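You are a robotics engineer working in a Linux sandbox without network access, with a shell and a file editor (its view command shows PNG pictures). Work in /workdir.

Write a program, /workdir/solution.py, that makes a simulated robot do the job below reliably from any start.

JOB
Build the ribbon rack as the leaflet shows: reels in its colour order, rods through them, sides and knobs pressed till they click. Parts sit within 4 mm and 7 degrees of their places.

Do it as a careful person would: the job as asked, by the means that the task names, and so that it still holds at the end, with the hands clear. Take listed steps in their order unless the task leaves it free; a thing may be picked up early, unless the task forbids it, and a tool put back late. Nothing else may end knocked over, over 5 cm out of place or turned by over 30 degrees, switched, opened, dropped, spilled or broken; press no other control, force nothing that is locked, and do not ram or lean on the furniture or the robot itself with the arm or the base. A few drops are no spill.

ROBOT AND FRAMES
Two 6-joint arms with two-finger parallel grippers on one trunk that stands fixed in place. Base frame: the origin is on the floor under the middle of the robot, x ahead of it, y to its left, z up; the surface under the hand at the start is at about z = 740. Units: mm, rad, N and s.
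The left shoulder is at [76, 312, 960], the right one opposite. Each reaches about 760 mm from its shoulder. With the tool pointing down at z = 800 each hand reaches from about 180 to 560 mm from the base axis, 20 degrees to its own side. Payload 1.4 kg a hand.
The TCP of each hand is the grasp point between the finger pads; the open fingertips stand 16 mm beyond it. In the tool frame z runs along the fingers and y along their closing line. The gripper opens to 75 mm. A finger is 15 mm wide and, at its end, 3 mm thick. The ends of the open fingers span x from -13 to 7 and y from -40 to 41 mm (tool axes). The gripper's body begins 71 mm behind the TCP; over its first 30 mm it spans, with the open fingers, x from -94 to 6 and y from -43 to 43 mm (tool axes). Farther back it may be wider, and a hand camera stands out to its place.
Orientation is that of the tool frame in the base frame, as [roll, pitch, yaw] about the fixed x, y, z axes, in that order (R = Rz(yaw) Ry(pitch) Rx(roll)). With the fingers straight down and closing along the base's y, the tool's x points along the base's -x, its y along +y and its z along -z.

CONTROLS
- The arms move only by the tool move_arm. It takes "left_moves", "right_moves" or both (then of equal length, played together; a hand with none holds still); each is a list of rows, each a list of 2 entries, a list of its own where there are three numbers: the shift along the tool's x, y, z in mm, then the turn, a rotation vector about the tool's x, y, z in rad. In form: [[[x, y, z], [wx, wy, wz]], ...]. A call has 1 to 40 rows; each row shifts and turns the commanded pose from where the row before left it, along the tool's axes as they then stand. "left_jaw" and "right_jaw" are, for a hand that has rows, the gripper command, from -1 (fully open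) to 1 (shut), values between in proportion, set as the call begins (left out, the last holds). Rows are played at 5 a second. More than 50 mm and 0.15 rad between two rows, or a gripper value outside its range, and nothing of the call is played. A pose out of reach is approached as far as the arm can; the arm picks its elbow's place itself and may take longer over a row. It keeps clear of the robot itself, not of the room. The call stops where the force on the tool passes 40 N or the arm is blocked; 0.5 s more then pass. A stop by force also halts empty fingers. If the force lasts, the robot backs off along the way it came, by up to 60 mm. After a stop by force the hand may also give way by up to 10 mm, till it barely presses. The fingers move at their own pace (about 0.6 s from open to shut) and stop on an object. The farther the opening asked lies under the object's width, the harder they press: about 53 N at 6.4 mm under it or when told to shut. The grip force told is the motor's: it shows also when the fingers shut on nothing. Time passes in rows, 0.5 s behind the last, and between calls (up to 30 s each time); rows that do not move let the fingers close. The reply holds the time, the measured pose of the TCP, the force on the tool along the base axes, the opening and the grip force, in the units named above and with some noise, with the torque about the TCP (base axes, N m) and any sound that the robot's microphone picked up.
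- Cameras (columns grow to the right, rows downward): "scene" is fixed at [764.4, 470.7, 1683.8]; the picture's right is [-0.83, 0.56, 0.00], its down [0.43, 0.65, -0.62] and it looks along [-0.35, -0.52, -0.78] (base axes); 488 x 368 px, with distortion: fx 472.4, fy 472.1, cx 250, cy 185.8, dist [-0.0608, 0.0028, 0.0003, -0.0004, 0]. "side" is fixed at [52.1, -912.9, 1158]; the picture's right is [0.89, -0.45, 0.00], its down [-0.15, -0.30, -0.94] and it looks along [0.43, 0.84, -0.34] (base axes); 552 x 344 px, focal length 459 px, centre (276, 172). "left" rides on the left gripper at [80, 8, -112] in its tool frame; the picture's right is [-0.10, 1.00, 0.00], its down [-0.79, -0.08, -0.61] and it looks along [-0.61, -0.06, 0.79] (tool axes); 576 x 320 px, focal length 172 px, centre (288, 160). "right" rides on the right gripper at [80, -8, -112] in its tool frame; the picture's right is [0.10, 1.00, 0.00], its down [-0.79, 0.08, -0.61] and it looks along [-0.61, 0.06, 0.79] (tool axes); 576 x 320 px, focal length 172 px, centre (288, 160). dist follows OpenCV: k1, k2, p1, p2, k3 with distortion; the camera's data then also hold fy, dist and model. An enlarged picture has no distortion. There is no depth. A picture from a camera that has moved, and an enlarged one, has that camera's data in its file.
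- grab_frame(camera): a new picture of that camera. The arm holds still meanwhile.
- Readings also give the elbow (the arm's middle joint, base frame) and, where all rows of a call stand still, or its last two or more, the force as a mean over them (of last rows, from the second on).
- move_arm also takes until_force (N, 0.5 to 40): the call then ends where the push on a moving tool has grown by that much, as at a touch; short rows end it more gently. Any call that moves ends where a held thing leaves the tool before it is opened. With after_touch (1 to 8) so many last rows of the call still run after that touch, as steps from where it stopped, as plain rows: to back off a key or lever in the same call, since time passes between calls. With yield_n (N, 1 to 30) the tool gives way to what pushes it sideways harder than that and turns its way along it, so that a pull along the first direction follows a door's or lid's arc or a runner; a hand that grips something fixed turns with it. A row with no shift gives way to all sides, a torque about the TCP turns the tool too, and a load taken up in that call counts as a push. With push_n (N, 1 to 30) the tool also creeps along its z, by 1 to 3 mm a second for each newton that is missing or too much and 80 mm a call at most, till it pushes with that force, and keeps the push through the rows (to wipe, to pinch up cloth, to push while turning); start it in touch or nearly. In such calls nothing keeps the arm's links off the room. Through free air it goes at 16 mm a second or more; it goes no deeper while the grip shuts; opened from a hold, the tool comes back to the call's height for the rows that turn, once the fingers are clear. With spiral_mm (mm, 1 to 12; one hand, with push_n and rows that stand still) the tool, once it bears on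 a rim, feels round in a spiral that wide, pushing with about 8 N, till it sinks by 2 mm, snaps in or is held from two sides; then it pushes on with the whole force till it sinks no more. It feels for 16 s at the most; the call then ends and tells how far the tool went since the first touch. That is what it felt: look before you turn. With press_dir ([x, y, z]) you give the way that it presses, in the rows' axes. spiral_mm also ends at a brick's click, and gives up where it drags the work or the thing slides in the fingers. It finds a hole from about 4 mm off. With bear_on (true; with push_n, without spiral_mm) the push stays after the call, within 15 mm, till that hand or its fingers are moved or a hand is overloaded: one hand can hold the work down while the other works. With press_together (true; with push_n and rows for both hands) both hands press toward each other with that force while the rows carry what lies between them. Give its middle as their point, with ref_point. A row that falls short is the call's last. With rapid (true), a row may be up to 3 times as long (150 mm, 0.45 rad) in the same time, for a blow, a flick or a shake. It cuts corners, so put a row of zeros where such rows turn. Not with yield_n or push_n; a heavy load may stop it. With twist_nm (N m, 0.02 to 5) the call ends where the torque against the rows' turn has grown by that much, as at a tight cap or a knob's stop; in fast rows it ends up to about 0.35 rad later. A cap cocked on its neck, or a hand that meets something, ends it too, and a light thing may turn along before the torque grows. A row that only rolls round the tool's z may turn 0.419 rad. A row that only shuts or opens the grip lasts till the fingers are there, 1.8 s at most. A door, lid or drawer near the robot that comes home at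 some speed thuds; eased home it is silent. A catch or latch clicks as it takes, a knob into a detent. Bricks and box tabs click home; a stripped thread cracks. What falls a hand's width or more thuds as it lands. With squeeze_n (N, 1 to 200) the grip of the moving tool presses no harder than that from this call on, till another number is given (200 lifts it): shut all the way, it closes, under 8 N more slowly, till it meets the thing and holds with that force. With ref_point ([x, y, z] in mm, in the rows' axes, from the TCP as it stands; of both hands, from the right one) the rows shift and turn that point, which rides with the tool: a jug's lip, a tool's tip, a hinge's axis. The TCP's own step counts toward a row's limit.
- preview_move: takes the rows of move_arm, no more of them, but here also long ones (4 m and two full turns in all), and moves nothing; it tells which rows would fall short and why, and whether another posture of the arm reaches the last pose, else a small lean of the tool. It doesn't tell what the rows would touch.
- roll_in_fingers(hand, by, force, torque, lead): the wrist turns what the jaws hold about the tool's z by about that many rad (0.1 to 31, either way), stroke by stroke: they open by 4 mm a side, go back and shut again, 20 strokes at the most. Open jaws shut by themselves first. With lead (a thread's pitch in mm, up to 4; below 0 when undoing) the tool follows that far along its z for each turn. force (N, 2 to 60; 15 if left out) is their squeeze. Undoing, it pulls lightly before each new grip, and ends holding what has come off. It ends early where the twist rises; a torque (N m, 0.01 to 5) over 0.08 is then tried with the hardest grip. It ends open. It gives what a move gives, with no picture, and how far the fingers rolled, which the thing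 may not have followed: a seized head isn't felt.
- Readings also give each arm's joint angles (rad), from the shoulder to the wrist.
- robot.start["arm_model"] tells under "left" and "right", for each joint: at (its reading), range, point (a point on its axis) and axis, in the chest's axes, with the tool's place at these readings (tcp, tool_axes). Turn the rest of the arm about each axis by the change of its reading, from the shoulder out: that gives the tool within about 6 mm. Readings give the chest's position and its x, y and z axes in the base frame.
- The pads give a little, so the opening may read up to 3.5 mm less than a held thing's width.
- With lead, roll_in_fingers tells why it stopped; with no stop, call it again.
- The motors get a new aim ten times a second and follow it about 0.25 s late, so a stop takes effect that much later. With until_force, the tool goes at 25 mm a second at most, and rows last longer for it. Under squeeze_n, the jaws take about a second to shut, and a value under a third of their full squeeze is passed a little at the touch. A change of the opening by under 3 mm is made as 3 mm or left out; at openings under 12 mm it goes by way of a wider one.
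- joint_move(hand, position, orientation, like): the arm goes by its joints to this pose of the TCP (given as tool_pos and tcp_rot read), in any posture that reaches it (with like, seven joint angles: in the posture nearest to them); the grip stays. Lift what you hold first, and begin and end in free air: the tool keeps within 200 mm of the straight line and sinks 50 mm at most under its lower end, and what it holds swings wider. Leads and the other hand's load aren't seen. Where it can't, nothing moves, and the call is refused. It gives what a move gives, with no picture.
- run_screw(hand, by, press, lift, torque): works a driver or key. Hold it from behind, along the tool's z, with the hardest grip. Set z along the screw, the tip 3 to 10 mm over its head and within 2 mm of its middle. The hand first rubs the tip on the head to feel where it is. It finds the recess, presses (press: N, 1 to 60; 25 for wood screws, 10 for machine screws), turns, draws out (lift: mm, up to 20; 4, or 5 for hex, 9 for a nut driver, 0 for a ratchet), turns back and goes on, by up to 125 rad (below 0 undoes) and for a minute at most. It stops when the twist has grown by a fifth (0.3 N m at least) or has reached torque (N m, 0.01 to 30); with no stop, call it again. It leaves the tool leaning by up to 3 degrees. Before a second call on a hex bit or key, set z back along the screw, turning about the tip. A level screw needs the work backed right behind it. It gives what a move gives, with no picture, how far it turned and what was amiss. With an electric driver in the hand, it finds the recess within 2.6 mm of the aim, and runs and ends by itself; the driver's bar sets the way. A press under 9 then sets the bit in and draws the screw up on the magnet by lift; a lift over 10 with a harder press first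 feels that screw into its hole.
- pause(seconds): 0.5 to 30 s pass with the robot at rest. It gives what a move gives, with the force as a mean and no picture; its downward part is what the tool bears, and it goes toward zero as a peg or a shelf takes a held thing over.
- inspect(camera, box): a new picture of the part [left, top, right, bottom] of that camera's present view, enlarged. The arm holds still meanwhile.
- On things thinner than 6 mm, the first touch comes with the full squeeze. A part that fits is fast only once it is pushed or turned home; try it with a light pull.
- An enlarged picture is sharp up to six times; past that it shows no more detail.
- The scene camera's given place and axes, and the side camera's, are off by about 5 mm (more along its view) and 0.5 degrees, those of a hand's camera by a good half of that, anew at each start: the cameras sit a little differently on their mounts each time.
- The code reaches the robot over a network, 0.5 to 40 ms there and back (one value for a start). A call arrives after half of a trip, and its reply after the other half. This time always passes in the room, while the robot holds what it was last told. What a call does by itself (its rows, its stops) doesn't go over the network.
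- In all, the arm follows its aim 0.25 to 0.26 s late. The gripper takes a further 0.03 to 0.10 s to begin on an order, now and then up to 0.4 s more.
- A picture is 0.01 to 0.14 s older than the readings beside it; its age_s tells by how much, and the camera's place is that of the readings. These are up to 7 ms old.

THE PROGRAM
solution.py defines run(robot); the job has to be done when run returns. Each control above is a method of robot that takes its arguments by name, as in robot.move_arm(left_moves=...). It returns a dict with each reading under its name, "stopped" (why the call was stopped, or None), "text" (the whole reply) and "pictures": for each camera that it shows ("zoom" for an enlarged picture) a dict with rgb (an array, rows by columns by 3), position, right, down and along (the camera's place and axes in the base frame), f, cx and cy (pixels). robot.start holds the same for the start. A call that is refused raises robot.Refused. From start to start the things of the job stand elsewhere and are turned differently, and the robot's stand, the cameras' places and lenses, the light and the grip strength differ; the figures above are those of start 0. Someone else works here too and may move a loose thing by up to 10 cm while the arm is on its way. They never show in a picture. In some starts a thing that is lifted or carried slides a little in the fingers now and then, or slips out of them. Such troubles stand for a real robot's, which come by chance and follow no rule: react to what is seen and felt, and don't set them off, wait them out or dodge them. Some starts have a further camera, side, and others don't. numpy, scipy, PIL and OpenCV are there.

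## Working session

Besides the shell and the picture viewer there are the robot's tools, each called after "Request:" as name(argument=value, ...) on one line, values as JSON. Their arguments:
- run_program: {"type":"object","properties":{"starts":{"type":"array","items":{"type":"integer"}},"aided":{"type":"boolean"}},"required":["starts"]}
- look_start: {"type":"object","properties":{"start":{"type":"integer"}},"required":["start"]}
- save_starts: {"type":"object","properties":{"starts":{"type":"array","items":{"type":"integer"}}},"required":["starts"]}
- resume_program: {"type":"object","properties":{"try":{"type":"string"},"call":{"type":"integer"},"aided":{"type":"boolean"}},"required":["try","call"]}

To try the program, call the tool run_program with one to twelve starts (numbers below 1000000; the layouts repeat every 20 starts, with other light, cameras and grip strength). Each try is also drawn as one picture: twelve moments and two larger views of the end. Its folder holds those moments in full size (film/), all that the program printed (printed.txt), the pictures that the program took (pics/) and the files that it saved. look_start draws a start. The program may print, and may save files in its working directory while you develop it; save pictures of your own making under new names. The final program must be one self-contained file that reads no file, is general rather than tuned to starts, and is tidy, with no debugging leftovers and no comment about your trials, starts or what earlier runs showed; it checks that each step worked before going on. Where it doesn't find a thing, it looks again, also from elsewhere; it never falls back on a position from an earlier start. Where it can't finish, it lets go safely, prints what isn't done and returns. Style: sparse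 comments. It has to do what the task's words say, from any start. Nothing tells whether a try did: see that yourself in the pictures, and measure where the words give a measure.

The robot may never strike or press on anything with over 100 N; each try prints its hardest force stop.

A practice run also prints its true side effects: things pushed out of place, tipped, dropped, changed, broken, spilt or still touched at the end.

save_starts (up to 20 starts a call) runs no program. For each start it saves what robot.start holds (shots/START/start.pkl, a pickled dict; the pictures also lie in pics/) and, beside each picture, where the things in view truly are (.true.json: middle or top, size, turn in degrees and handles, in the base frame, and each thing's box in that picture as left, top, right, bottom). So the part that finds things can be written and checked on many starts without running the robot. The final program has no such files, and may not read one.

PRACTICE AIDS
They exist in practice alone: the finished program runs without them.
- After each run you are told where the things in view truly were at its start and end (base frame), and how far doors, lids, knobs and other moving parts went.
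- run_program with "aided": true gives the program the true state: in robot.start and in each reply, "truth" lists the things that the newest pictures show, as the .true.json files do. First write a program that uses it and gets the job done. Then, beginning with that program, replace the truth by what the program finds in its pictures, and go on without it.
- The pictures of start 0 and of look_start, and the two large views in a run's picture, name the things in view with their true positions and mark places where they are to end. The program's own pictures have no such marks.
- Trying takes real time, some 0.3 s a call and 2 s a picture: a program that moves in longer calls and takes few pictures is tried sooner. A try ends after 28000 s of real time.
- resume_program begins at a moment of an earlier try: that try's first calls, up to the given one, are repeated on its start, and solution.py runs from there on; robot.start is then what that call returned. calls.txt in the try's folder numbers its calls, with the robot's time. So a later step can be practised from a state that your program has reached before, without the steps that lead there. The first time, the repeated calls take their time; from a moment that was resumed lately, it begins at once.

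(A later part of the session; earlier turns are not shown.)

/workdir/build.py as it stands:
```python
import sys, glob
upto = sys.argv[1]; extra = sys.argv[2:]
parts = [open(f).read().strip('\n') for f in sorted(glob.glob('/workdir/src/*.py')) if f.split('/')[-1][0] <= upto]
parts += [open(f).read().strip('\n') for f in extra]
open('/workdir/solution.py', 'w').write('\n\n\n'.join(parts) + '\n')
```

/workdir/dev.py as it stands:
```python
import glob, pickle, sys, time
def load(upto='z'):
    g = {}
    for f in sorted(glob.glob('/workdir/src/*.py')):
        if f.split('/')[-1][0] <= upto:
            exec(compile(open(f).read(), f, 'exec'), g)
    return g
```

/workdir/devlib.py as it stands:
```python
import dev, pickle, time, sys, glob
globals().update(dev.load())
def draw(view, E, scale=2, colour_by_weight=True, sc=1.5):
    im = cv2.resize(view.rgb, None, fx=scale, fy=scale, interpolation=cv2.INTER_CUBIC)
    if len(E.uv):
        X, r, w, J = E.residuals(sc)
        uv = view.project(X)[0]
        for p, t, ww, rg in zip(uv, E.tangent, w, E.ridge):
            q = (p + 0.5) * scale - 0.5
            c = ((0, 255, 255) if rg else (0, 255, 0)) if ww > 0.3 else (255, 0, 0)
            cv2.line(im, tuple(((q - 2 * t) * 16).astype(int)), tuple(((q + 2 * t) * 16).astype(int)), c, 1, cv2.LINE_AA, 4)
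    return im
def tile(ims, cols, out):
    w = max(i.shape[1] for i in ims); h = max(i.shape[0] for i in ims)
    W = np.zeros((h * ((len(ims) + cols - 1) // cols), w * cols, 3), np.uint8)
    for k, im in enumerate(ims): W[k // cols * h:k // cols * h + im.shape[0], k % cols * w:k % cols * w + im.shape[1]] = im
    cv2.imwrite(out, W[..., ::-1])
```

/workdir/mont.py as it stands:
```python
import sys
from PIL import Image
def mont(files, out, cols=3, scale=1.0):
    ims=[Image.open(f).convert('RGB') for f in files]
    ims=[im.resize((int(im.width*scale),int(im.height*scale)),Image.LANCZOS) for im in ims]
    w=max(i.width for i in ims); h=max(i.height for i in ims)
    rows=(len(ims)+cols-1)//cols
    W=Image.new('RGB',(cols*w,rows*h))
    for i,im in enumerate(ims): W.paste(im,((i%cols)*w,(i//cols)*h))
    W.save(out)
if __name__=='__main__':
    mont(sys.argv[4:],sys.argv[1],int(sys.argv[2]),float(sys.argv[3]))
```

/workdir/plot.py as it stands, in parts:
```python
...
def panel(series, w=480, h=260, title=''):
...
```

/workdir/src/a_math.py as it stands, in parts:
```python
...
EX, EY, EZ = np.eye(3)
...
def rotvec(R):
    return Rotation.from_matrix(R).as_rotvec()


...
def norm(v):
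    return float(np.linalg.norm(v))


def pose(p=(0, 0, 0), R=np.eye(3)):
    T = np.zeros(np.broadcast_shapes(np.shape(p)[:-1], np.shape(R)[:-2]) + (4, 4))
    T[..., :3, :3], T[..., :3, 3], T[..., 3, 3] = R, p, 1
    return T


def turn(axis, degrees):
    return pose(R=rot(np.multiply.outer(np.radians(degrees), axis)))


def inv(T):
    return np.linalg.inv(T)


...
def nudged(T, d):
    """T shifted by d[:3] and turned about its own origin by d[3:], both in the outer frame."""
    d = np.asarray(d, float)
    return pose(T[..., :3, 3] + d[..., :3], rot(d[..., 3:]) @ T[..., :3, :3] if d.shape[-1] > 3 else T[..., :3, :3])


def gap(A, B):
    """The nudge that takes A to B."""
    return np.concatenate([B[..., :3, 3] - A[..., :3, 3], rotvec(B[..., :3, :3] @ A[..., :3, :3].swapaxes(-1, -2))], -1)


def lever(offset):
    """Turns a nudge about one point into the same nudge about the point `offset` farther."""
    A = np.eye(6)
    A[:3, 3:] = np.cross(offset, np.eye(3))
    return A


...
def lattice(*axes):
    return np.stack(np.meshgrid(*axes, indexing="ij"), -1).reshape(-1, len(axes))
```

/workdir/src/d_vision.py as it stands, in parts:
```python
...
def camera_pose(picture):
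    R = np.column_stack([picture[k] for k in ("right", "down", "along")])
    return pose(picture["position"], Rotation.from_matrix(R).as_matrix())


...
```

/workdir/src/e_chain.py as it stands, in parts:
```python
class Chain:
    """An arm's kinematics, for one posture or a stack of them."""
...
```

```bash
cd /workdir && cat > src/f_arm.py <<'EOF'
class Snag(Exception):
    """A step did not work out."""


class Arm:
    """One arm: where its tool truly is, and how to get it to a place in spite of friction, play and sag.

    The true pose differs from the read one by a model (joint zeros, play, flex, a shift, the tool's seat and
    a local rest) that a Kalman filter learns from the hand camera.
    """

    ZERO, PLAY, FLEX, SHIFT, SEAT, REST = (slice(a, b) for a, b in ((0, 6), (6, 12), (12, 18), (18, 21), (21, 27), (27, 33)))
    DOUBT = np.r_[[0.06] * 6, 0.003, 0.001, 0.001, [0.003] * 3, 0, 0.003, 0.004, [0.015] * 3, [18] * 3,
                  [1.5] * 3, [0.008] * 3, [1.0] * 3, [0.005] * 3]

    def __init__(self, name, reply, kit):
        self.name, self.kit = name, kit
        self.chain = Chain(reply["arm_model"][name], inv(kit) @ pose(reply["chest position"], np.transpose(reply["chest axes"])))
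        self.x, self.P = np.zeros(33), np.diag(self.DOUBT ** 2)
        self.x[self.PLAY] = 0.003, 0.001, 0.001, 0.004, 0.004, 0.004
        self.drag = np.array([[-9, -31, -23, -26, -20, -18], [8, 26, 10, 28, 20, 18]]) / 1000
        self.slack, self.heading, self.q = np.zeros(6), np.zeros(6), self.chain.at
        self.read(reply)
        self.aim, self.home, self.slack = self.q.copy(), self.q.copy(), np.zeros(6)
        self.mount = inv(self.read_pose) @ inv(kit) @ camera_pose(reply["pictures"][name])
        self.load = self.grip = None

    def read(self, reply):
        told = {key: np.array(reply[f"{self.name}_{key}"], float) for key in ("tool_pos", "tcp_rot", "joint angles", "wrist_force")}
        self.read_pose = inv(self.kit) @ pose(told["tool_pos"], Rotation.from_euler("xyz", told["tcp_rot"]).as_matrix())
        self.force, self.opening = told["wrist_force"] @ self.kit[:3, :3], float(reply[self.name + "_opening"])
        q = told["joint angles"][self.chain.used]
        T, J, _ = self.chain.forward(q)
        weight = np.r_[[100.0] * 3, [1e6] * 3]
        q = q + np.linalg.solve((J.T * weight) @ J + 5e6 * np.eye(6), (J.T * weight) @ gap(T, self.read_pose))
        self.moved, self.q = q - self.q, q
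        self.slack = np.clip(self.slack + self.moved / self.play, -1, 1)
        keep = np.exp(-np.abs(self.moved).sum() / 1.2)
        self.x[self.REST] *= keep
        self.P[self.REST] *= keep
        self.P[:, self.REST] *= keep
        self.P[self.REST, self.REST] += np.diag(self.DOUBT[self.REST] ** 2) * (1.01 - keep ** 2)

    @property
    def play(self):
        return np.maximum(self.x[self.PLAY], 0.0008)

    @property
    def posture(self):
        return self.q - self.play * self.slack

    @property
    def tool(self):
        return self.forward(self.posture)[0]

    def forward(self, posture):
        T, J, points = self.chain.forward(posture + self.x[self.ZERO] + self.x[self.FLEX] * self.chain.weight(posture))
        T = nudged(T @ nudged(np.eye(4), self.x[self.SEAT]), self.x[self.REST] + np.r_[self.x[self.SHIFT], 0, 0, 0])
        return T, J, points + self.x[self.SHIFT]

    def inverse(self, T, near=None):
        """Postures that truly put the tool at T, and how far they stay from the joints' ends (below 0: out of reach)."""
        T = nudged(T, -self.x[self.REST] - np.r_[self.x[self.SHIFT], 0, 0, 0]) @ inv(nudged(np.eye(4), self.x[self.SEAT]))
        u, reached = self.chain.inverse(T, near)
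        q = u - self.x[self.ZERO]
        for _ in range(2):
            q = u - self.x[self.ZERO] - self.x[self.FLEX] * self.chain.weight(q)
        room = np.minimum(q - self.chain.range[:, 0] - (0, 0, 0.4, 0, 0, 0), self.chain.range[:, 1] - q).min(-1)
        return q, np.where(reached, room - 0.06, -1)

    def slopes(self):
        T, J, _ = self.forward(self.posture)
        return np.hstack([J, -J * self.slack, J * self.chain.weight(self.q), np.eye(6, 3), np.kron(np.eye(2), T[:3, :3]), np.eye(6)])

    def doubt(self):
        """Covariance of the camera's pose."""
        H = lever(self.tool[:3, :3] @ self.mount[:3, 3]) @ self.slopes()
        return H @ self.P @ H.T

    def learn(self, eye, covariance):
        """Take in where the camera was seen to be."""
        A = lever(-eye[:3, :3] @ self.mount[:3, :3].T @ self.mount[:3, 3])
        noise = A @ covariance @ A.T + np.diag([0.1] * 3 + [0.001] * 3) ** 2
        before = self.x.copy()
        for _ in range(3):
            H = self.slopes()
            gain = self.P @ H.T @ np.linalg.inv(H @ self.P @ H.T + noise)
            self.x = before + gain @ (gap(self.tool, eye @ inv(self.mount)) + H @ (self.x - before))
        self.P = self.P - gain @ H @ self.P
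        self.P = (self.P + self.P.T) / 2

    def aims(self, path):
        """Joint commands that lead each joint by its friction and play along a path of postures."""
        out, at, aim = [], self.posture, self.aim
        for step in path:
            way = np.sign(step - at) * (np.abs(step - at) > 3e-4)
            aim = np.where(way == 0, aim, step + self.play * way + np.where(way > 0, self.drag[1], self.drag[0]))
            at, self.heading = np.where(way == 0, at, step), np.where(way == 0, self.heading, way)
            out.append(aim)
        return np.array(out)

    def note_drag(self):
        sliding = self.moved * self.heading > 0.003 + self.play
        change = np.where(sliding, self.aim - self.q - np.where(self.heading > 0, self.drag[1], self.drag[0]), 0)
        self.drag += np.clip(change, -0.02, 0.02) * np.where(self.heading > 0, [[0.15], [0.6]], [[0.6], [0.15]])

    def correction(self, miss, offset, tolerance):
        """The next command towards a small miss, moving only the joints that are worth their jerkiness."""
        A = lever(offset) @ self.forward(self.posture)[1] / tolerance[:, None]
        choice = lattice(*[(0, 1)] * 6)[1:]
        B = A * choice[:, None]
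        Bt = B.swapaxes(1, 2)
        steps = np.linalg.solve(Bt @ B + 300 * np.eye(6), Bt @ (miss / tolerance)[:, None])[..., 0]
        jerk = np.where(steps * self.heading > 0, 1, 1.7) * np.array([2, 2.5, 3, 2, 1.5, 1.5]) / 1000 * choice
        cost = ((steps @ A.T - miss / tolerance) ** 2).sum(1) + jerk ** 2 @ (A ** 2).sum(0)
        step = steps[cost.argmin()]
        way = np.sign(step)
        onward, stuck = way == self.heading, self.tried & (self.moved * self.heading < 8e-4)
        back = self.posture + step + self.play * way + np.where(way > 0, self.drag[1] - 0.003, self.drag[0] + 0.003)
        aim = np.where(way == 0, self.aim, np.where(onward, self.aim + 0.8 * step + 0.0015 * way * stuck, back))
        self.heading, self.tried = np.where(way == 0, self.heading, way), way != 0
        return aim[None]

    def rows(self, aims):
        T = self.chain.forward(np.vstack([self.aim, aims]))[0]
        steps = inv(T[:-1]) @ T[1:]
        return np.stack([steps[:, :3, 3], rotvec(steps[:, :3, :3])], 1)
EOF
cat > x4.py <<'EOF'
import pickle
DOWN = np.diag([-1., 1, -1])
def run(robot):
    h = "right"; log = []
    a = Arm(h, robot.start, pose()); a.tried = np.zeros(6, bool)
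    def play(aims, **kw):
        r = robot.move_arm(**{h + "_moves": a.rows(aims).tolist()}, **kw); a.aim = aims[-1]; a.read(r); a.note_drag(); return r
    rng = np.random.default_rng(0); tol = np.array([.3, .3, .6, .015, .015, .015])
    for p in ((400, -200, 850), (500, -100, 850), (320, -150, 850)):
        T = pose(p, DOWN) @ turn(EZ, -60)
        q = a.inverse(T)[0]; s = (1 - np.cos(np.pi * np.arange(1, 16) / 15)) / 2
        play(a.aims(a.posture + s[:, None] * (q - a.posture)))
        for k in range(8):
            if k % 2 == 0:
                T = nudged(T, (0, 0, -10)); q = a.inverse(T)[0]
                play(a.aims(a.posture + np.array([.4, .8, 1])[:, None] * (q - a.posture)))
            else: T = nudged(T, np.r_[rng.normal(0, 1.2, 2), 0])
            es = []; a.tried[:] = False
            for i in range(12):
                e = gap(a.tool, T); es.append(e)
                if np.abs(e / tol).max() < 1: break
                play(a.correction(e, np.zeros(3), tol))
            log.append((np.array(es), a.drag.copy()))
    pickle.dump(log, open("x4.pkl", "wb"))
EOF
python3 build.py f x4.py
```

```text
(no output)
```

Request:
run_program(starts=[2])

```text
start 2: the program ran to its end; ended at 220 s after 269 calls; force stops 0; side effects: none; picture: runs/008_start2/film.png
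truly, at the start (base frame, mm): rod middle [383.0, 115.0, 769.0], turned -90.0 degrees; rod middle [383.0, -495.0, 769.0], turned -90.0 degrees; red ribbon reel middle [463.0, -355.0, 777.0], turned 180.0 degrees; orange ribbon reel middle [303.0, -25.0, 777.0], turned 180.0 degrees; yellow ribbon reel middle [463.0, 45.0, 777.0], turned 180.0 degrees; green ribbon reel middle [303.0, -425.0, 777.0], turned 180.0 degrees; teal ribbon reel middle [463.0, -25.0, 777.0], turned 180.0 degrees; blue ribbon reel middle [463.0, -425.0, 777.0], turned 180.0 degrees; purple ribbon reel middle [303.0, -355.0, 777.0], turned 180.0 degrees; pink ribbon reel middle [303.0, 45.0, 777.0], turned 180.0 degrees; top rail middle [493.0, -190.0, 764.0], turned -90.0 degrees; rack side middle [383.0, 185.0, 798.0], turned -90.0 degrees; rod knob middle [383.0, 10.0, 761.0], turned 0.0 degrees; rack side middle [383.0, -565.0, 798.0], turned -90.0 degrees; rod knob middle [383.0, -390.0, 761.0], turned 0.0 degrees; rack base middle [344.0, -190.0, 763.0], turned -90.0 degrees
truly, at the end (base frame, mm): rod middle [383.0, 115.0, 769.0], turned -90.0 degrees; rod middle [383.0, -495.0, 769.0], turned -90.0 degrees; red ribbon reel middle [463.0, -355.0, 777.0], turned 180.0 degrees; orange ribbon reel middle [303.0, -25.0, 777.0], turned 180.0 degrees; yellow ribbon reel middle [463.0, 45.0, 777.0], turned 180.0 degrees; green ribbon reel middle [303.0, -425.0, 777.0], turned 180.0 degrees; teal ribbon reel middle [463.0, -25.0, 777.0], turned 180.0 degrees; blue ribbon reel middle [463.0, -425.0, 777.0], turned 180.0 degrees; purple ribbon reel middle [303.0, -355.0, 777.0], turned 180.0 degrees; pink ribbon reel middle [303.0, 45.0, 777.0], turned 180.0 degrees; top rail middle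 [493.0, -190.0, 764.0], turned -90.0 degrees; rack side middle [383.0, 185.0, 798.0], turned -90.0 degrees; rod knob middle [383.0, 10.0, 761.0], turned 0.0 degrees; rack side middle [383.0, -565.0, 798.0], turned -90.0 degrees; rod knob middle [383.0, -390.0, 761.0], turned 0.0 degrees; rack base middle [344.0, -190.0, 763.0], turned -90.0 degrees
```

```bash
cd /workdir && cat > t10.py <<'EOF'
import pickle, numpy as np, glob
np.set_printoptions(suppress=True, linewidth=220, precision=1, floatmode='fixed')
f=sorted(glob.glob('runs/*/x4.pkl'))[-1]
for k,(es,drag) in enumerate(pickle.load(open(f,'rb'))):
    print(k, es[0,:3], np.degrees(es[0,3:]), len(es)-1, np.abs(es/[.3,.3,.6,.015,.015,.015]).max(1))
    if k%8==7: print((drag*1e3).round())
EOF
python3 t10.py
```

```text
0 [-2.5 -1.0 -0.8] [-0.3  0.4  0.1] 11 [8.5 6.2 3.5 3.4 3.1 1.4 1.0 1.4 1.4 1.0 1.0 1.0]
1 [-0.0 -0.1 -0.4] [-0.3  0.0  0.9] 2 [1.0 1.0 0.7]
2 [-1.4  0.1 -1.2] [-0.2  0.3 -0.2] 11 [4.7 4.3 2.7 3.4 2.9 3.7 4.6 4.7 1.5 2.7 4.7 5.3]
3 [ 1.9  0.6 -1.1] [-0.0 -0.0 -0.1] 11 [6.3 1.9 4.7 2.1 7.9 6.3 3.5 6.3 3.7 1.9 1.8 1.9]
4 [-0.1 -0.1  0.7] [0.2 0.1 0.3] 11 [1.1 2.4 2.4 2.5 2.7 3.0 3.4 3.4 3.5 3.7 3.7 4.1]
5 [-0.2  0.3  2.1] [-0.2 -0.0  1.2] 11 [3.5 3.5 4.1 3.7 3.2 3.6 1.6 3.1 2.3 2.3 2.3 2.3]
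6 [-0.7  0.1 -0.7] [-0.1  0.2  0.1] 11 [2.4 3.4 2.7 2.7 2.7 2.6 2.6 2.5 2.0 1.5 1.4 1.4]
7 [1.6 1.3 0.6] [0.4 0.3 1.3] 11 [5.3 4.7 3.4 2.1 1.7 1.8 2.2 2.0 3.2 3.5 3.4 3.1]
[[ -8.0 -32.0 -22.0 -15.0 -19.0 -18.0]
 [ 10.0  21.0  13.0  14.0  23.0  16.0]]
8 [3.9 1.7 5.4] [ 0.7 -1.2 -0.3] 11 [13.1  7.3  7.1  4.5  3.3 11.8  5.2  8.9 10.4  3.2  5.1  1.0]
9 [-1.0 -1.7  0.3] [0.5 0.9 0.8] 11 [ 5.6 10.5  6.5  9.6  2.1  8.9  8.9  2.5  7.0  7.7  6.3  4.6]
10 [-4.1 -1.7 -3.8] [-0.6  1.0  0.2] 11 [13.5  8.7  1.9  1.4  1.5  1.3  1.3 10.8 12.6 16.3 10.2  1.3]
11 [-0.8  0.2  0.6] [-0.1 -0.6  0.5] 11 [ 2.7  1.6  1.6  1.6 14.2 16.6  3.9  1.7 14.1  7.9  1.7  8.5]
12 [ 0.7 -1.5 -0.6] [ 0.2 -0.3 -0.1] 7 [5.0 4.8 2.3 2.8 1.9 2.0 1.0 0.9]
13 [-2.9 -0.5  0.0] [0.7 0.6 0.8] 11 [9.6 9.0 7.1 1.5 6.9 1.2 5.4 5.5 5.2 3.0 3.1 1.6]
14 [-1.4 -1.9 -1.4] [-0.3  0.3 -0.3] 11 [ 6.4  5.1  1.2  6.0  6.0  4.6  3.7  5.1  5.1 13.9  5.8  4.6]
15 [-2.7 -1.5  1.2] [-0.7  0.6  0.2] 11 [9.0 8.1 6.5 6.2 6.9 5.4 6.8 6.0 2.6 3.0 2.0 2.0]
[[ -9.0 -36.0   5.0 -12.0 -22.0 -12.0]
 [  9.0   3.0   2.0   7.0  24.0  17.0]]
16 [-2.5 -2.5 -6.4] [-0.8  0.9 -0.1] 2 [10.6  2.6  0.8]
17 [-0.9 -0.3  0.0] [0.3 0.2 0.7] 11 [3.0 2.9 2.5 2.6 2.0 2.6 2.6 2.6 3.1 2.8 1.8 1.3]
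18 [-0.1  0.9 -0.9] [-0.0 -0.0  0.1] 4 [3.0 1.8 1.6 1.6 0.4]
19 [0.5 1.4 0.2] [-0.2 -0.0  0.3] 11 [4.5 4.9 1.6 2.4 2.9 2.1 2.0 2.3 2.6 2.7 3.0 3.0]
20 [-1.2 -0.1 -0.7] [-0.2  0.1 -0.2] 11 [4.0 3.0 2.9 2.4 3.4 2.4 1.1 1.1 1.1 1.8 1.4 1.2]
21 [ 0.5  1.8 -0.3] [ 0.0  0.2 -0.7] 11 [6.0 3.0 1.8 1.7 2.6 4.4 5.4 4.4 1.8 2.5 3.6 2.4]
22 [ 1.1 -0.3  0.1] [-0.2 -0.3 -0.1] 11 [3.8 3.5 2.1 3.1 3.4 2.4 2.4 2.3 2.2 2.7 3.2 4.0]
23 [-0.4  0.5  2.1] [-0.4 -0.1 -0.1] 11 [3.5 3.2 2.2 2.3 3.6 4.3 3.5 3.4 3.0 4.5 1.6 1.8]
[[ -7.0 -28.0   8.0 -17.0 -19.0 -14.0]
 [ 12.0  20.0  15.0   5.0  22.0  19.0]]
```

```bash
cd /workdir && cat > x5.py <<'EOF'
import pickle
DOWN = np.diag([-1., 1, -1])
def run(robot):
    h = "right"; log = []
    a = Arm(h, robot.start, pose()); a.tried = np.zeros(6, bool)
    def play(aims, tag, **kw):
        r = robot.move_arm(**{h + "_moves": a.rows(aims).tolist()}, **kw); a.aim = aims[-1]; a.read(r); log.append((tag, a.aim.copy(), a.q.copy(), r["t"])); return r
    T = pose((420, -150, 850), DOWN) @ turn(EZ, -60)
    q = a.inverse(T)[0]; s = (1 - np.cos(np.pi * np.arange(1, 16) / 15)) / 2
    play(a.aims(a.posture + s[:, None] * (q - a.posture)), "go")
    play(np.array([a.q] * 3), "centre")
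    for j in (4, 0, 3, 2, 1):
        e = np.eye(6)[j]
        play(a.aim + np.array([.02, .04, .05, .05])[:, None] * e, "pre%d" % j)
        for k in range(24): play((a.aim + e * .001)[None], "ramp%d" % j)
        play(np.array([a.aim * (1 - e) + a.q * e] * 2), "centre")
    pickle.dump(log, open("x5.pkl", "wb"))
EOF
python3 build.py f x5.py
```

```text
(no output)
```

Request:
run_program(starts=[2], aided=true)

```text
start 2: the program ran to its end; ended at 107 s after 132 calls; force stops 0; side effects: none; picture: runs/009_start2/film.png
truly, at the start (base frame, mm): rod middle [383.0, 115.0, 769.0], turned -90.0 degrees; rod middle [383.0, -495.0, 769.0], turned -90.0 degrees; red ribbon reel middle [463.0, -355.0, 777.0], turned 180.0 degrees; orange ribbon reel middle [303.0, -25.0, 777.0], turned 180.0 degrees; yellow ribbon reel middle [463.0, 45.0, 777.0], turned 180.0 degrees; green ribbon reel middle [303.0, -425.0, 777.0], turned 180.0 degrees; teal ribbon reel middle [463.0, -25.0, 777.0], turned 180.0 degrees; blue ribbon reel middle [463.0, -425.0, 777.0], turned 180.0 degrees; purple ribbon reel middle [303.0, -355.0, 777.0], turned 180.0 degrees; pink ribbon reel middle [303.0, 45.0, 777.0], turned 180.0 degrees; top rail middle [493.0, -190.0, 764.0], turned -90.0 degrees; rack side middle [383.0, 185.0, 798.0], turned -90.0 degrees; rod knob middle [383.0, 10.0, 761.0], turned 0.0 degrees; rack side middle [383.0, -565.0, 798.0], turned -90.0 degrees; rod knob middle [383.0, -390.0, 761.0], turned 0.0 degrees; rack base middle [344.0, -190.0, 763.0], turned -90.0 degrees
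truly, at the end (base frame, mm): rod middle [383.0, 115.0, 769.0], turned -90.0 degrees; rod middle [383.0, -495.0, 769.0], turned -90.0 degrees; red ribbon reel middle [463.0, -355.0, 777.0], turned 180.0 degrees; orange ribbon reel middle [303.0, -25.0, 777.0], turned 180.0 degrees; yellow ribbon reel middle [463.0, 45.0, 777.0], turned 180.0 degrees; green ribbon reel middle [303.0, -425.0, 777.0], turned 180.0 degrees; teal ribbon reel middle [463.0, -25.0, 777.0], turned 180.0 degrees; blue ribbon reel middle [463.0, -425.0, 777.0], turned 180.0 degrees; purple ribbon reel middle [303.0, -355.0, 777.0], turned 180.0 degrees; pink ribbon reel middle [303.0, 45.0, 777.0], turned 180.0 degrees; top rail middle [493.0, -190.0, 764.0], turned -90.0 degrees; rack side middle [383.0, 185.0, 798.0], turned -90.0 degrees; rod knob middle [383.0, 10.0, 761.0], turned 0.0 degrees; rack side middle [383.0, -565.0, 798.0], turned -90.0 degrees; rod knob middle [383.0, -390.0, 761.0], turned 0.0 degrees; rack base middle [344.0, -190.0, 763.0], turned -90.0 degrees
```

```bash
cd /workdir && cat > t11.py <<'EOF'
from devlib import *; from plot import *
log=pickle.load(open(sorted(glob.glob('runs/*/x5.pkl'))[-1],'rb')); ims=[]
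for j in range(5):
    L=[l for l in log if l[0] in('pre%d'%j,'ramp%d'%j)]
    q=np.array([l[2] for l in L]); 
    ims.append(panel([(np.arange(len(q)),(q[:,i]-q[0,i])*1e3) for i in range(6)],480,330,f'ramp J{j+1} (1 red 2 blue 3 green 4 mag 5 cyan)'))
tile(ims,3,'v/a.png')
EOF
python3 t11.py
```

```text
(no output)
```

View /workdir/v/a.png

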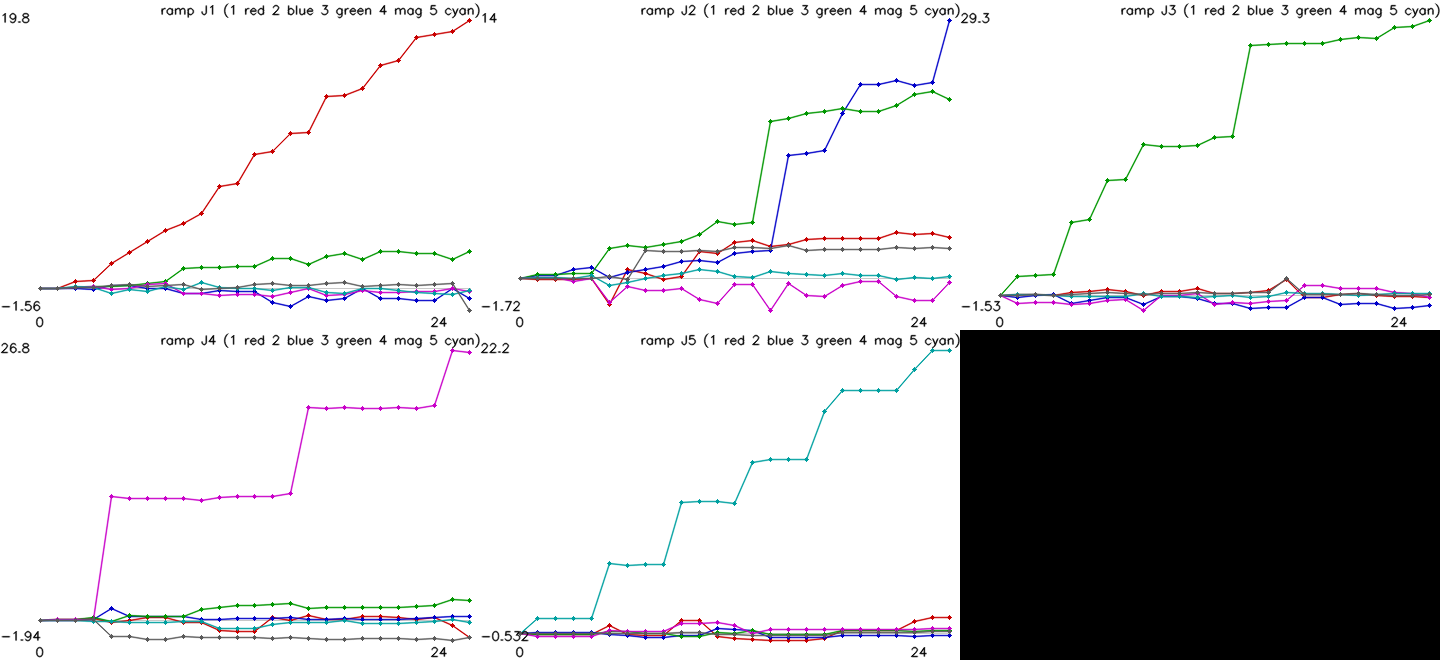

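```bash
cd /workdir
cat > x6.py <<'EOF'
import pickle
DOWN = np.diag([-1., 1, -1])
def run(robot):
    h = "right"; log = []
    a = Arm(h, robot.start, pose()); a.tried = np.zeros(6, bool)
    def play(aims, **kw):
        r = robot.move_arm(**{h + "_moves": a.rows(aims).tolist()}, **kw); a.aim = aims[-1]; a.read(r); return r
    for p in ((420, -150, 820), (520, -100, 820)):
        T = pose(p, DOWN) @ turn(EZ, -60)
        q = a.inverse(T)[0]; s = (1 - np.cos(np.pi * np.arange(1, 16) / 15)) / 2
        play(a.aims(a.posture + s[:, None] * (q - a.posture)))
        for amp, prof in ((.025, (0, 0, 1)), (.025, (0, 0, .33, .67, 1)), (.025, (0, 0, .2, .4, .6, .8, 1)), (.012, (0, 0, 1)), (.05, (0, 0, .5, 1))):
            way = np.sign(q - a.inverse(nudged(T, (0, 0, 10)))[0]); way[[0, 4, 5]] = 1
            end = q + np.where(way > 0, a.drag[1], a.drag[0]); up = q - way * amp + np.where(way > 0, a.drag[0], a.drag[1])
            qs = []
            for k in range(7):
                play(np.array([up if f == 0 else end - way * amp * (1 - f) for f in prof])); qs.append(a.q.copy())
            log.append((p, amp, prof, np.array(qs), a.chain.forward(np.array(qs))[0][:, :3, 3], end - np.mean(qs, 0)))
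    pickle.dump(log, open("x6.pkl", "wb"))
EOF
python3 build.py f x6.py
```

```text
(no output)
```

Request:
run_program(starts=[2], aided=true)

```text
start 2: the program crashed; ended at 45 s after 30 calls; force stops 0; side effects: none; picture: runs/010_start2/film.png
truly, at the start (base frame, mm): rod middle [383.0, 115.0, 769.0], turned -90.0 degrees; rod middle [383.0, -495.0, 769.0], turned -90.0 degrees; red ribbon reel middle [463.0, -355.0, 777.0], turned 180.0 degrees; orange ribbon reel middle [303.0, -25.0, 777.0], turned 180.0 degrees; yellow ribbon reel middle [463.0, 45.0, 777.0], turned 180.0 degrees; green ribbon reel middle [303.0, -425.0, 777.0], turned 180.0 degrees; teal ribbon reel middle [463.0, -25.0, 777.0], turned 180.0 degrees; blue ribbon reel middle [463.0, -425.0, 777.0], turned 180.0 degrees; purple ribbon reel middle [303.0, -355.0, 777.0], turned 180.0 degrees; pink ribbon reel middle [303.0, 45.0, 777.0], turned 180.0 degrees; top rail middle [493.0, -190.0, 764.0], turned -90.0 degrees; rack side middle [383.0, 185.0, 798.0], turned -90.0 degrees; rod knob middle [383.0, 10.0, 761.0], turned 0.0 degrees; rack side middle [383.0, -565.0, 798.0], turned -90.0 degrees; rod knob middle [383.0, -390.0, 761.0], turned 0.0 degrees; rack base middle [344.0, -190.0, 763.0], turned -90.0 degrees
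truly, at the end (base frame, mm): rod middle [383.0, 115.0, 769.0], turned -90.0 degrees; rod middle [383.0, -495.0, 769.0], turned -90.0 degrees; red ribbon reel middle [463.0, -355.0, 777.0], turned 180.0 degrees; orange ribbon reel middle [303.0, -25.0, 777.0], turned 180.0 degrees; yellow ribbon reel middle [463.0, 45.0, 777.0], turned 180.0 degrees; green ribbon reel middle [303.0, -425.0, 777.0], turned 180.0 degrees; teal ribbon reel middle [463.0, -25.0, 777.0], turned 180.0 degrees; blue ribbon reel middle [463.0, -425.0, 777.0], turned 180.0 degrees; purple ribbon reel middle [303.0, -355.0, 777.0], turned 180.0 degrees; pink ribbon reel middle [303.0, 45.0, 777.0], turned 180.0 degrees; top rail middle [493.0, -190.0, 764.0], turned -90.0 degrees; rack side middle [383.0, 185.0, 798.0], turned -90.0 degrees; rod knob middle [383.0, 10.0, 761.0], turned 0.0 degrees; rack side middle [383.0, -565.0, 798.0], turned -90.0 degrees; rod knob middle [383.0, -390.0, 761.0], turned 0.0 degrees; ribbon rack board middle [383.0, -190.0, 754.0], turned -90.0 degrees
Traceback (most recent call last):
  File "solution.py", line 731, in run
    play(np.array([up if f == 0 else end - way * amp * (1 - f) for f in prof])); qs.append(a.q.copy())
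    ~~~~^^^^^^^^^^^^^^^^^^^^^^^^^^^^^^^^^^^^^^^^^^^^^^^^^^^^^^^^^^^^^^^^^^^^^^^
  File "solution.py", line 721, in play
    r = robot.move_arm(**{h + "_moves": a.rows(aims).tolist()}, **kw); a.aim = aims[-1]; a.read(r); return r
Refused: row 1 steps farther than a row can; nothing moved
```

```bash
cd /workdir && python3 - <<'EOF'
import pickle, numpy as np, glob
np.set_printoptions(suppress=True, linewidth=220, precision=1, floatmode='fixed')
for p,amp,prof,qs,P,lag in pickle.load(open(sorted(glob.glob('runs/*/x6.pkl'))[-1],'rb')):
    print(p[0],amp,len(prof),'sd q',qs[1:].std(0)*1e3,'sd P',P[1:].std(0),'first',P[0]-P[1:].mean(0),'lag',(lag*1e3).round())
EOF
```

```text
Traceback (most recent call last):
  File "<stdin>", line 3, in <module>
IndexError: list index out of range
```

```bash
cd /workdir && python3 - <<'EOF'
s=open('x6.py').read()
s=s.replace('''    def play(aims, **kw):
''','''    def play(aims, **kw):
        n = np.ceil((np.linalg.norm(a.rows(aims), axis=2) / (48, .145)).max(1) + 1e-9).astype(int)
        aims = np.vstack([np.linspace(p, q, k + 1)[1:] for p, q, k in zip(np.vstack([a.aim, aims]), aims, n)])
''')
open('x6.py','w').write(s)
EOF
python3 build.py f x6.py
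```

```text
(no output)
```

Request:
run_program(starts=[2], aided=true)

```text
start 2: the program ran to its end; ended at 121 s after 72 calls; force stops 0; side effects: none; picture: runs/011_start2/film.png
truly, at the start (base frame, mm): rod middle [383.0, 115.0, 769.0], turned -90.0 degrees; rod middle [383.0, -495.0, 769.0], turned -90.0 degrees; red ribbon reel middle [463.0, -355.0, 777.0], turned 180.0 degrees; orange ribbon reel middle [303.0, -25.0, 777.0], turned 180.0 degrees; yellow ribbon reel middle [463.0, 45.0, 777.0], turned 180.0 degrees; green ribbon reel middle [303.0, -425.0, 777.0], turned 180.0 degrees; teal ribbon reel middle [463.0, -25.0, 777.0], turned 180.0 degrees; blue ribbon reel middle [463.0, -425.0, 777.0], turned 180.0 degrees; purple ribbon reel middle [303.0, -355.0, 777.0], turned 180.0 degrees; pink ribbon reel middle [303.0, 45.0, 777.0], turned 180.0 degrees; top rail middle [493.0, -190.0, 764.0], turned -90.0 degrees; rack side middle [383.0, 185.0, 798.0], turned -90.0 degrees; rod knob middle [383.0, 10.0, 761.0], turned 0.0 degrees; rack side middle [383.0, -565.0, 798.0], turned -90.0 degrees; rod knob middle [383.0, -390.0, 761.0], turned 0.0 degrees; rack base middle [344.0, -190.0, 763.0], turned -90.0 degrees
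truly, at the end (base frame, mm): rod middle [383.0, 115.0, 769.0], turned -90.0 degrees; rod middle [383.0, -495.0, 769.0], turned -90.0 degrees; red ribbon reel middle [463.0, -355.0, 777.0], turned 180.0 degrees; orange ribbon reel middle [303.0, -25.0, 777.0], turned 180.0 degrees; yellow ribbon reel middle [463.0, 45.0, 777.0], turned 180.0 degrees; green ribbon reel middle [303.0, -425.0, 777.0], turned 180.0 degrees; teal ribbon reel middle [463.0, -25.0, 777.0], turned 180.0 degrees; blue ribbon reel middle [463.0, -425.0, 777.0], turned 180.0 degrees; purple ribbon reel middle [303.0, -355.0, 777.0], turned 180.0 degrees; pink ribbon reel middle [303.0, 45.0, 777.0], turned 180.0 degrees; top rail middle [493.0, -190.0, 764.0], turned -90.0 degrees; rack side middle [383.0, 185.0, 798.0], turned -90.0 degrees; rod knob middle [383.0, 10.0, 761.0], turned 0.0 degrees; rack side middle [383.0, -565.0, 798.0], turned -90.0 degrees; rod knob middle [383.0, -390.0, 761.0], turned 0.0 degrees; ribbon rack board middle [383.0, -190.0, 754.0], turned -90.0 degrees
```

```bash
cd /workdir && python3 - <<'EOF'
import pickle, numpy as np, glob
np.set_printoptions(suppress=True, linewidth=220, precision=1, floatmode='fixed')
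for p,amp,prof,qs,P,lag in pickle.load(open(sorted(glob.glob('runs/*/x6.pkl'))[-1],'rb')):
    print(p[0],amp,len(prof),'sd q',qs[1:].std(0)*1e3,'sd P',P[1:].std(0),'first',P[0]-P[1:].mean(0),'lag',(lag*1e3).round())
EOF
```

```text
420 0.025 3 sd q [1.7 1.6 5.0 3.9 1.2 1.8] sd P [0.9 0.5 1.1] first [-1.4  0.6 -1.2] lag [ 11.0  28.0  17.0 -24.0  25.0  20.0]
420 0.025 5 sd q [1.3 2.9 5.4 3.1 1.8 2.1] sd P [0.8 0.6 0.6] first [-0.4  0.4 -0.2] lag [ 10.0  24.0  18.0 -19.0  25.0  15.0]
420 0.025 7 sd q [0.6 2.9 3.5 2.8 1.0 1.6] sd P [0.3 0.3 0.8] first [0.1 0.2 0.0] lag [ 10.0  27.0  15.0 -15.0  25.0  13.0]
420 0.012 3 sd q [0.9 1.4 3.7 2.9 0.6 2.7] sd P [0.8 0.2 0.8] first [-0.4  0.0 -1.3] lag [ 11.0  27.0  17.0 -20.0  24.0  17.0]
420 0.05 4 sd q [1.9 3.1 4.2 3.2 2.4 3.0] sd P [0.7 0.5 0.4] first [-1.3  0.8  0.7] lag [  5.0  18.0  13.0 -20.0  27.0  17.0]
520 0.025 3 sd q [ 1.0 22.7 41.3 22.9  0.8  0.9] sd P [1.7 0.5 2.3] first [-1.6  0.1 -2.7] lag [  9.0  35.0 -26.0   1.0  29.0  19.0]
520 0.025 5 sd q [ 0.7  5.8 17.3  9.4  1.3  1.1] sd P [2.0 1.3 6.3] first [-0.5 -0.7 -1.4] lag [ 10.0  33.0 -26.0   6.0  26.0  15.0]
520 0.025 7 sd q [ 0.7 11.4 21.4 13.5  1.5  2.0] sd P [1.7 0.8 1.0] first [-0.1  0.0  1.4] lag [11.0 21.0 -7.0  6.0 25.0 18.0]
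520 0.012 3 sd q [ 0.1 14.3 41.1 26.9  0.4  1.7] sd P [1.7 0.9 4.2] first [-0.8 -1.3  1.5] lag [ 12.0  32.0 -20.0   6.0  25.0  21.0]
520 0.05 4 sd q [ 1.3 11.8 32.6 19.3  2.8  2.4] sd P [1.2 1.1 3.4] first [-1.1 -0.5 -3.6] lag [  7.0  12.0   6.0 -13.0  28.0  21.0]
```

```bash
cd /workdir
python3 mont.py v/a.png 5 0.62 $(for s in $(seq 0 19); do ls shots/$s/pics/*scene.png; done) 2>&1 | tail -1; ls shots/0 shots/0/pics
```

```text
shots/0:
pics
start.pkl

shots/0/pics:
000_left.json
000_left.png
000_left.true.json
000_right.json
000_right.png
000_right.true.json
000_scene.json
000_scene.png
000_scene.true.json
000_side.json
000_side.png
000_side.true.json
```

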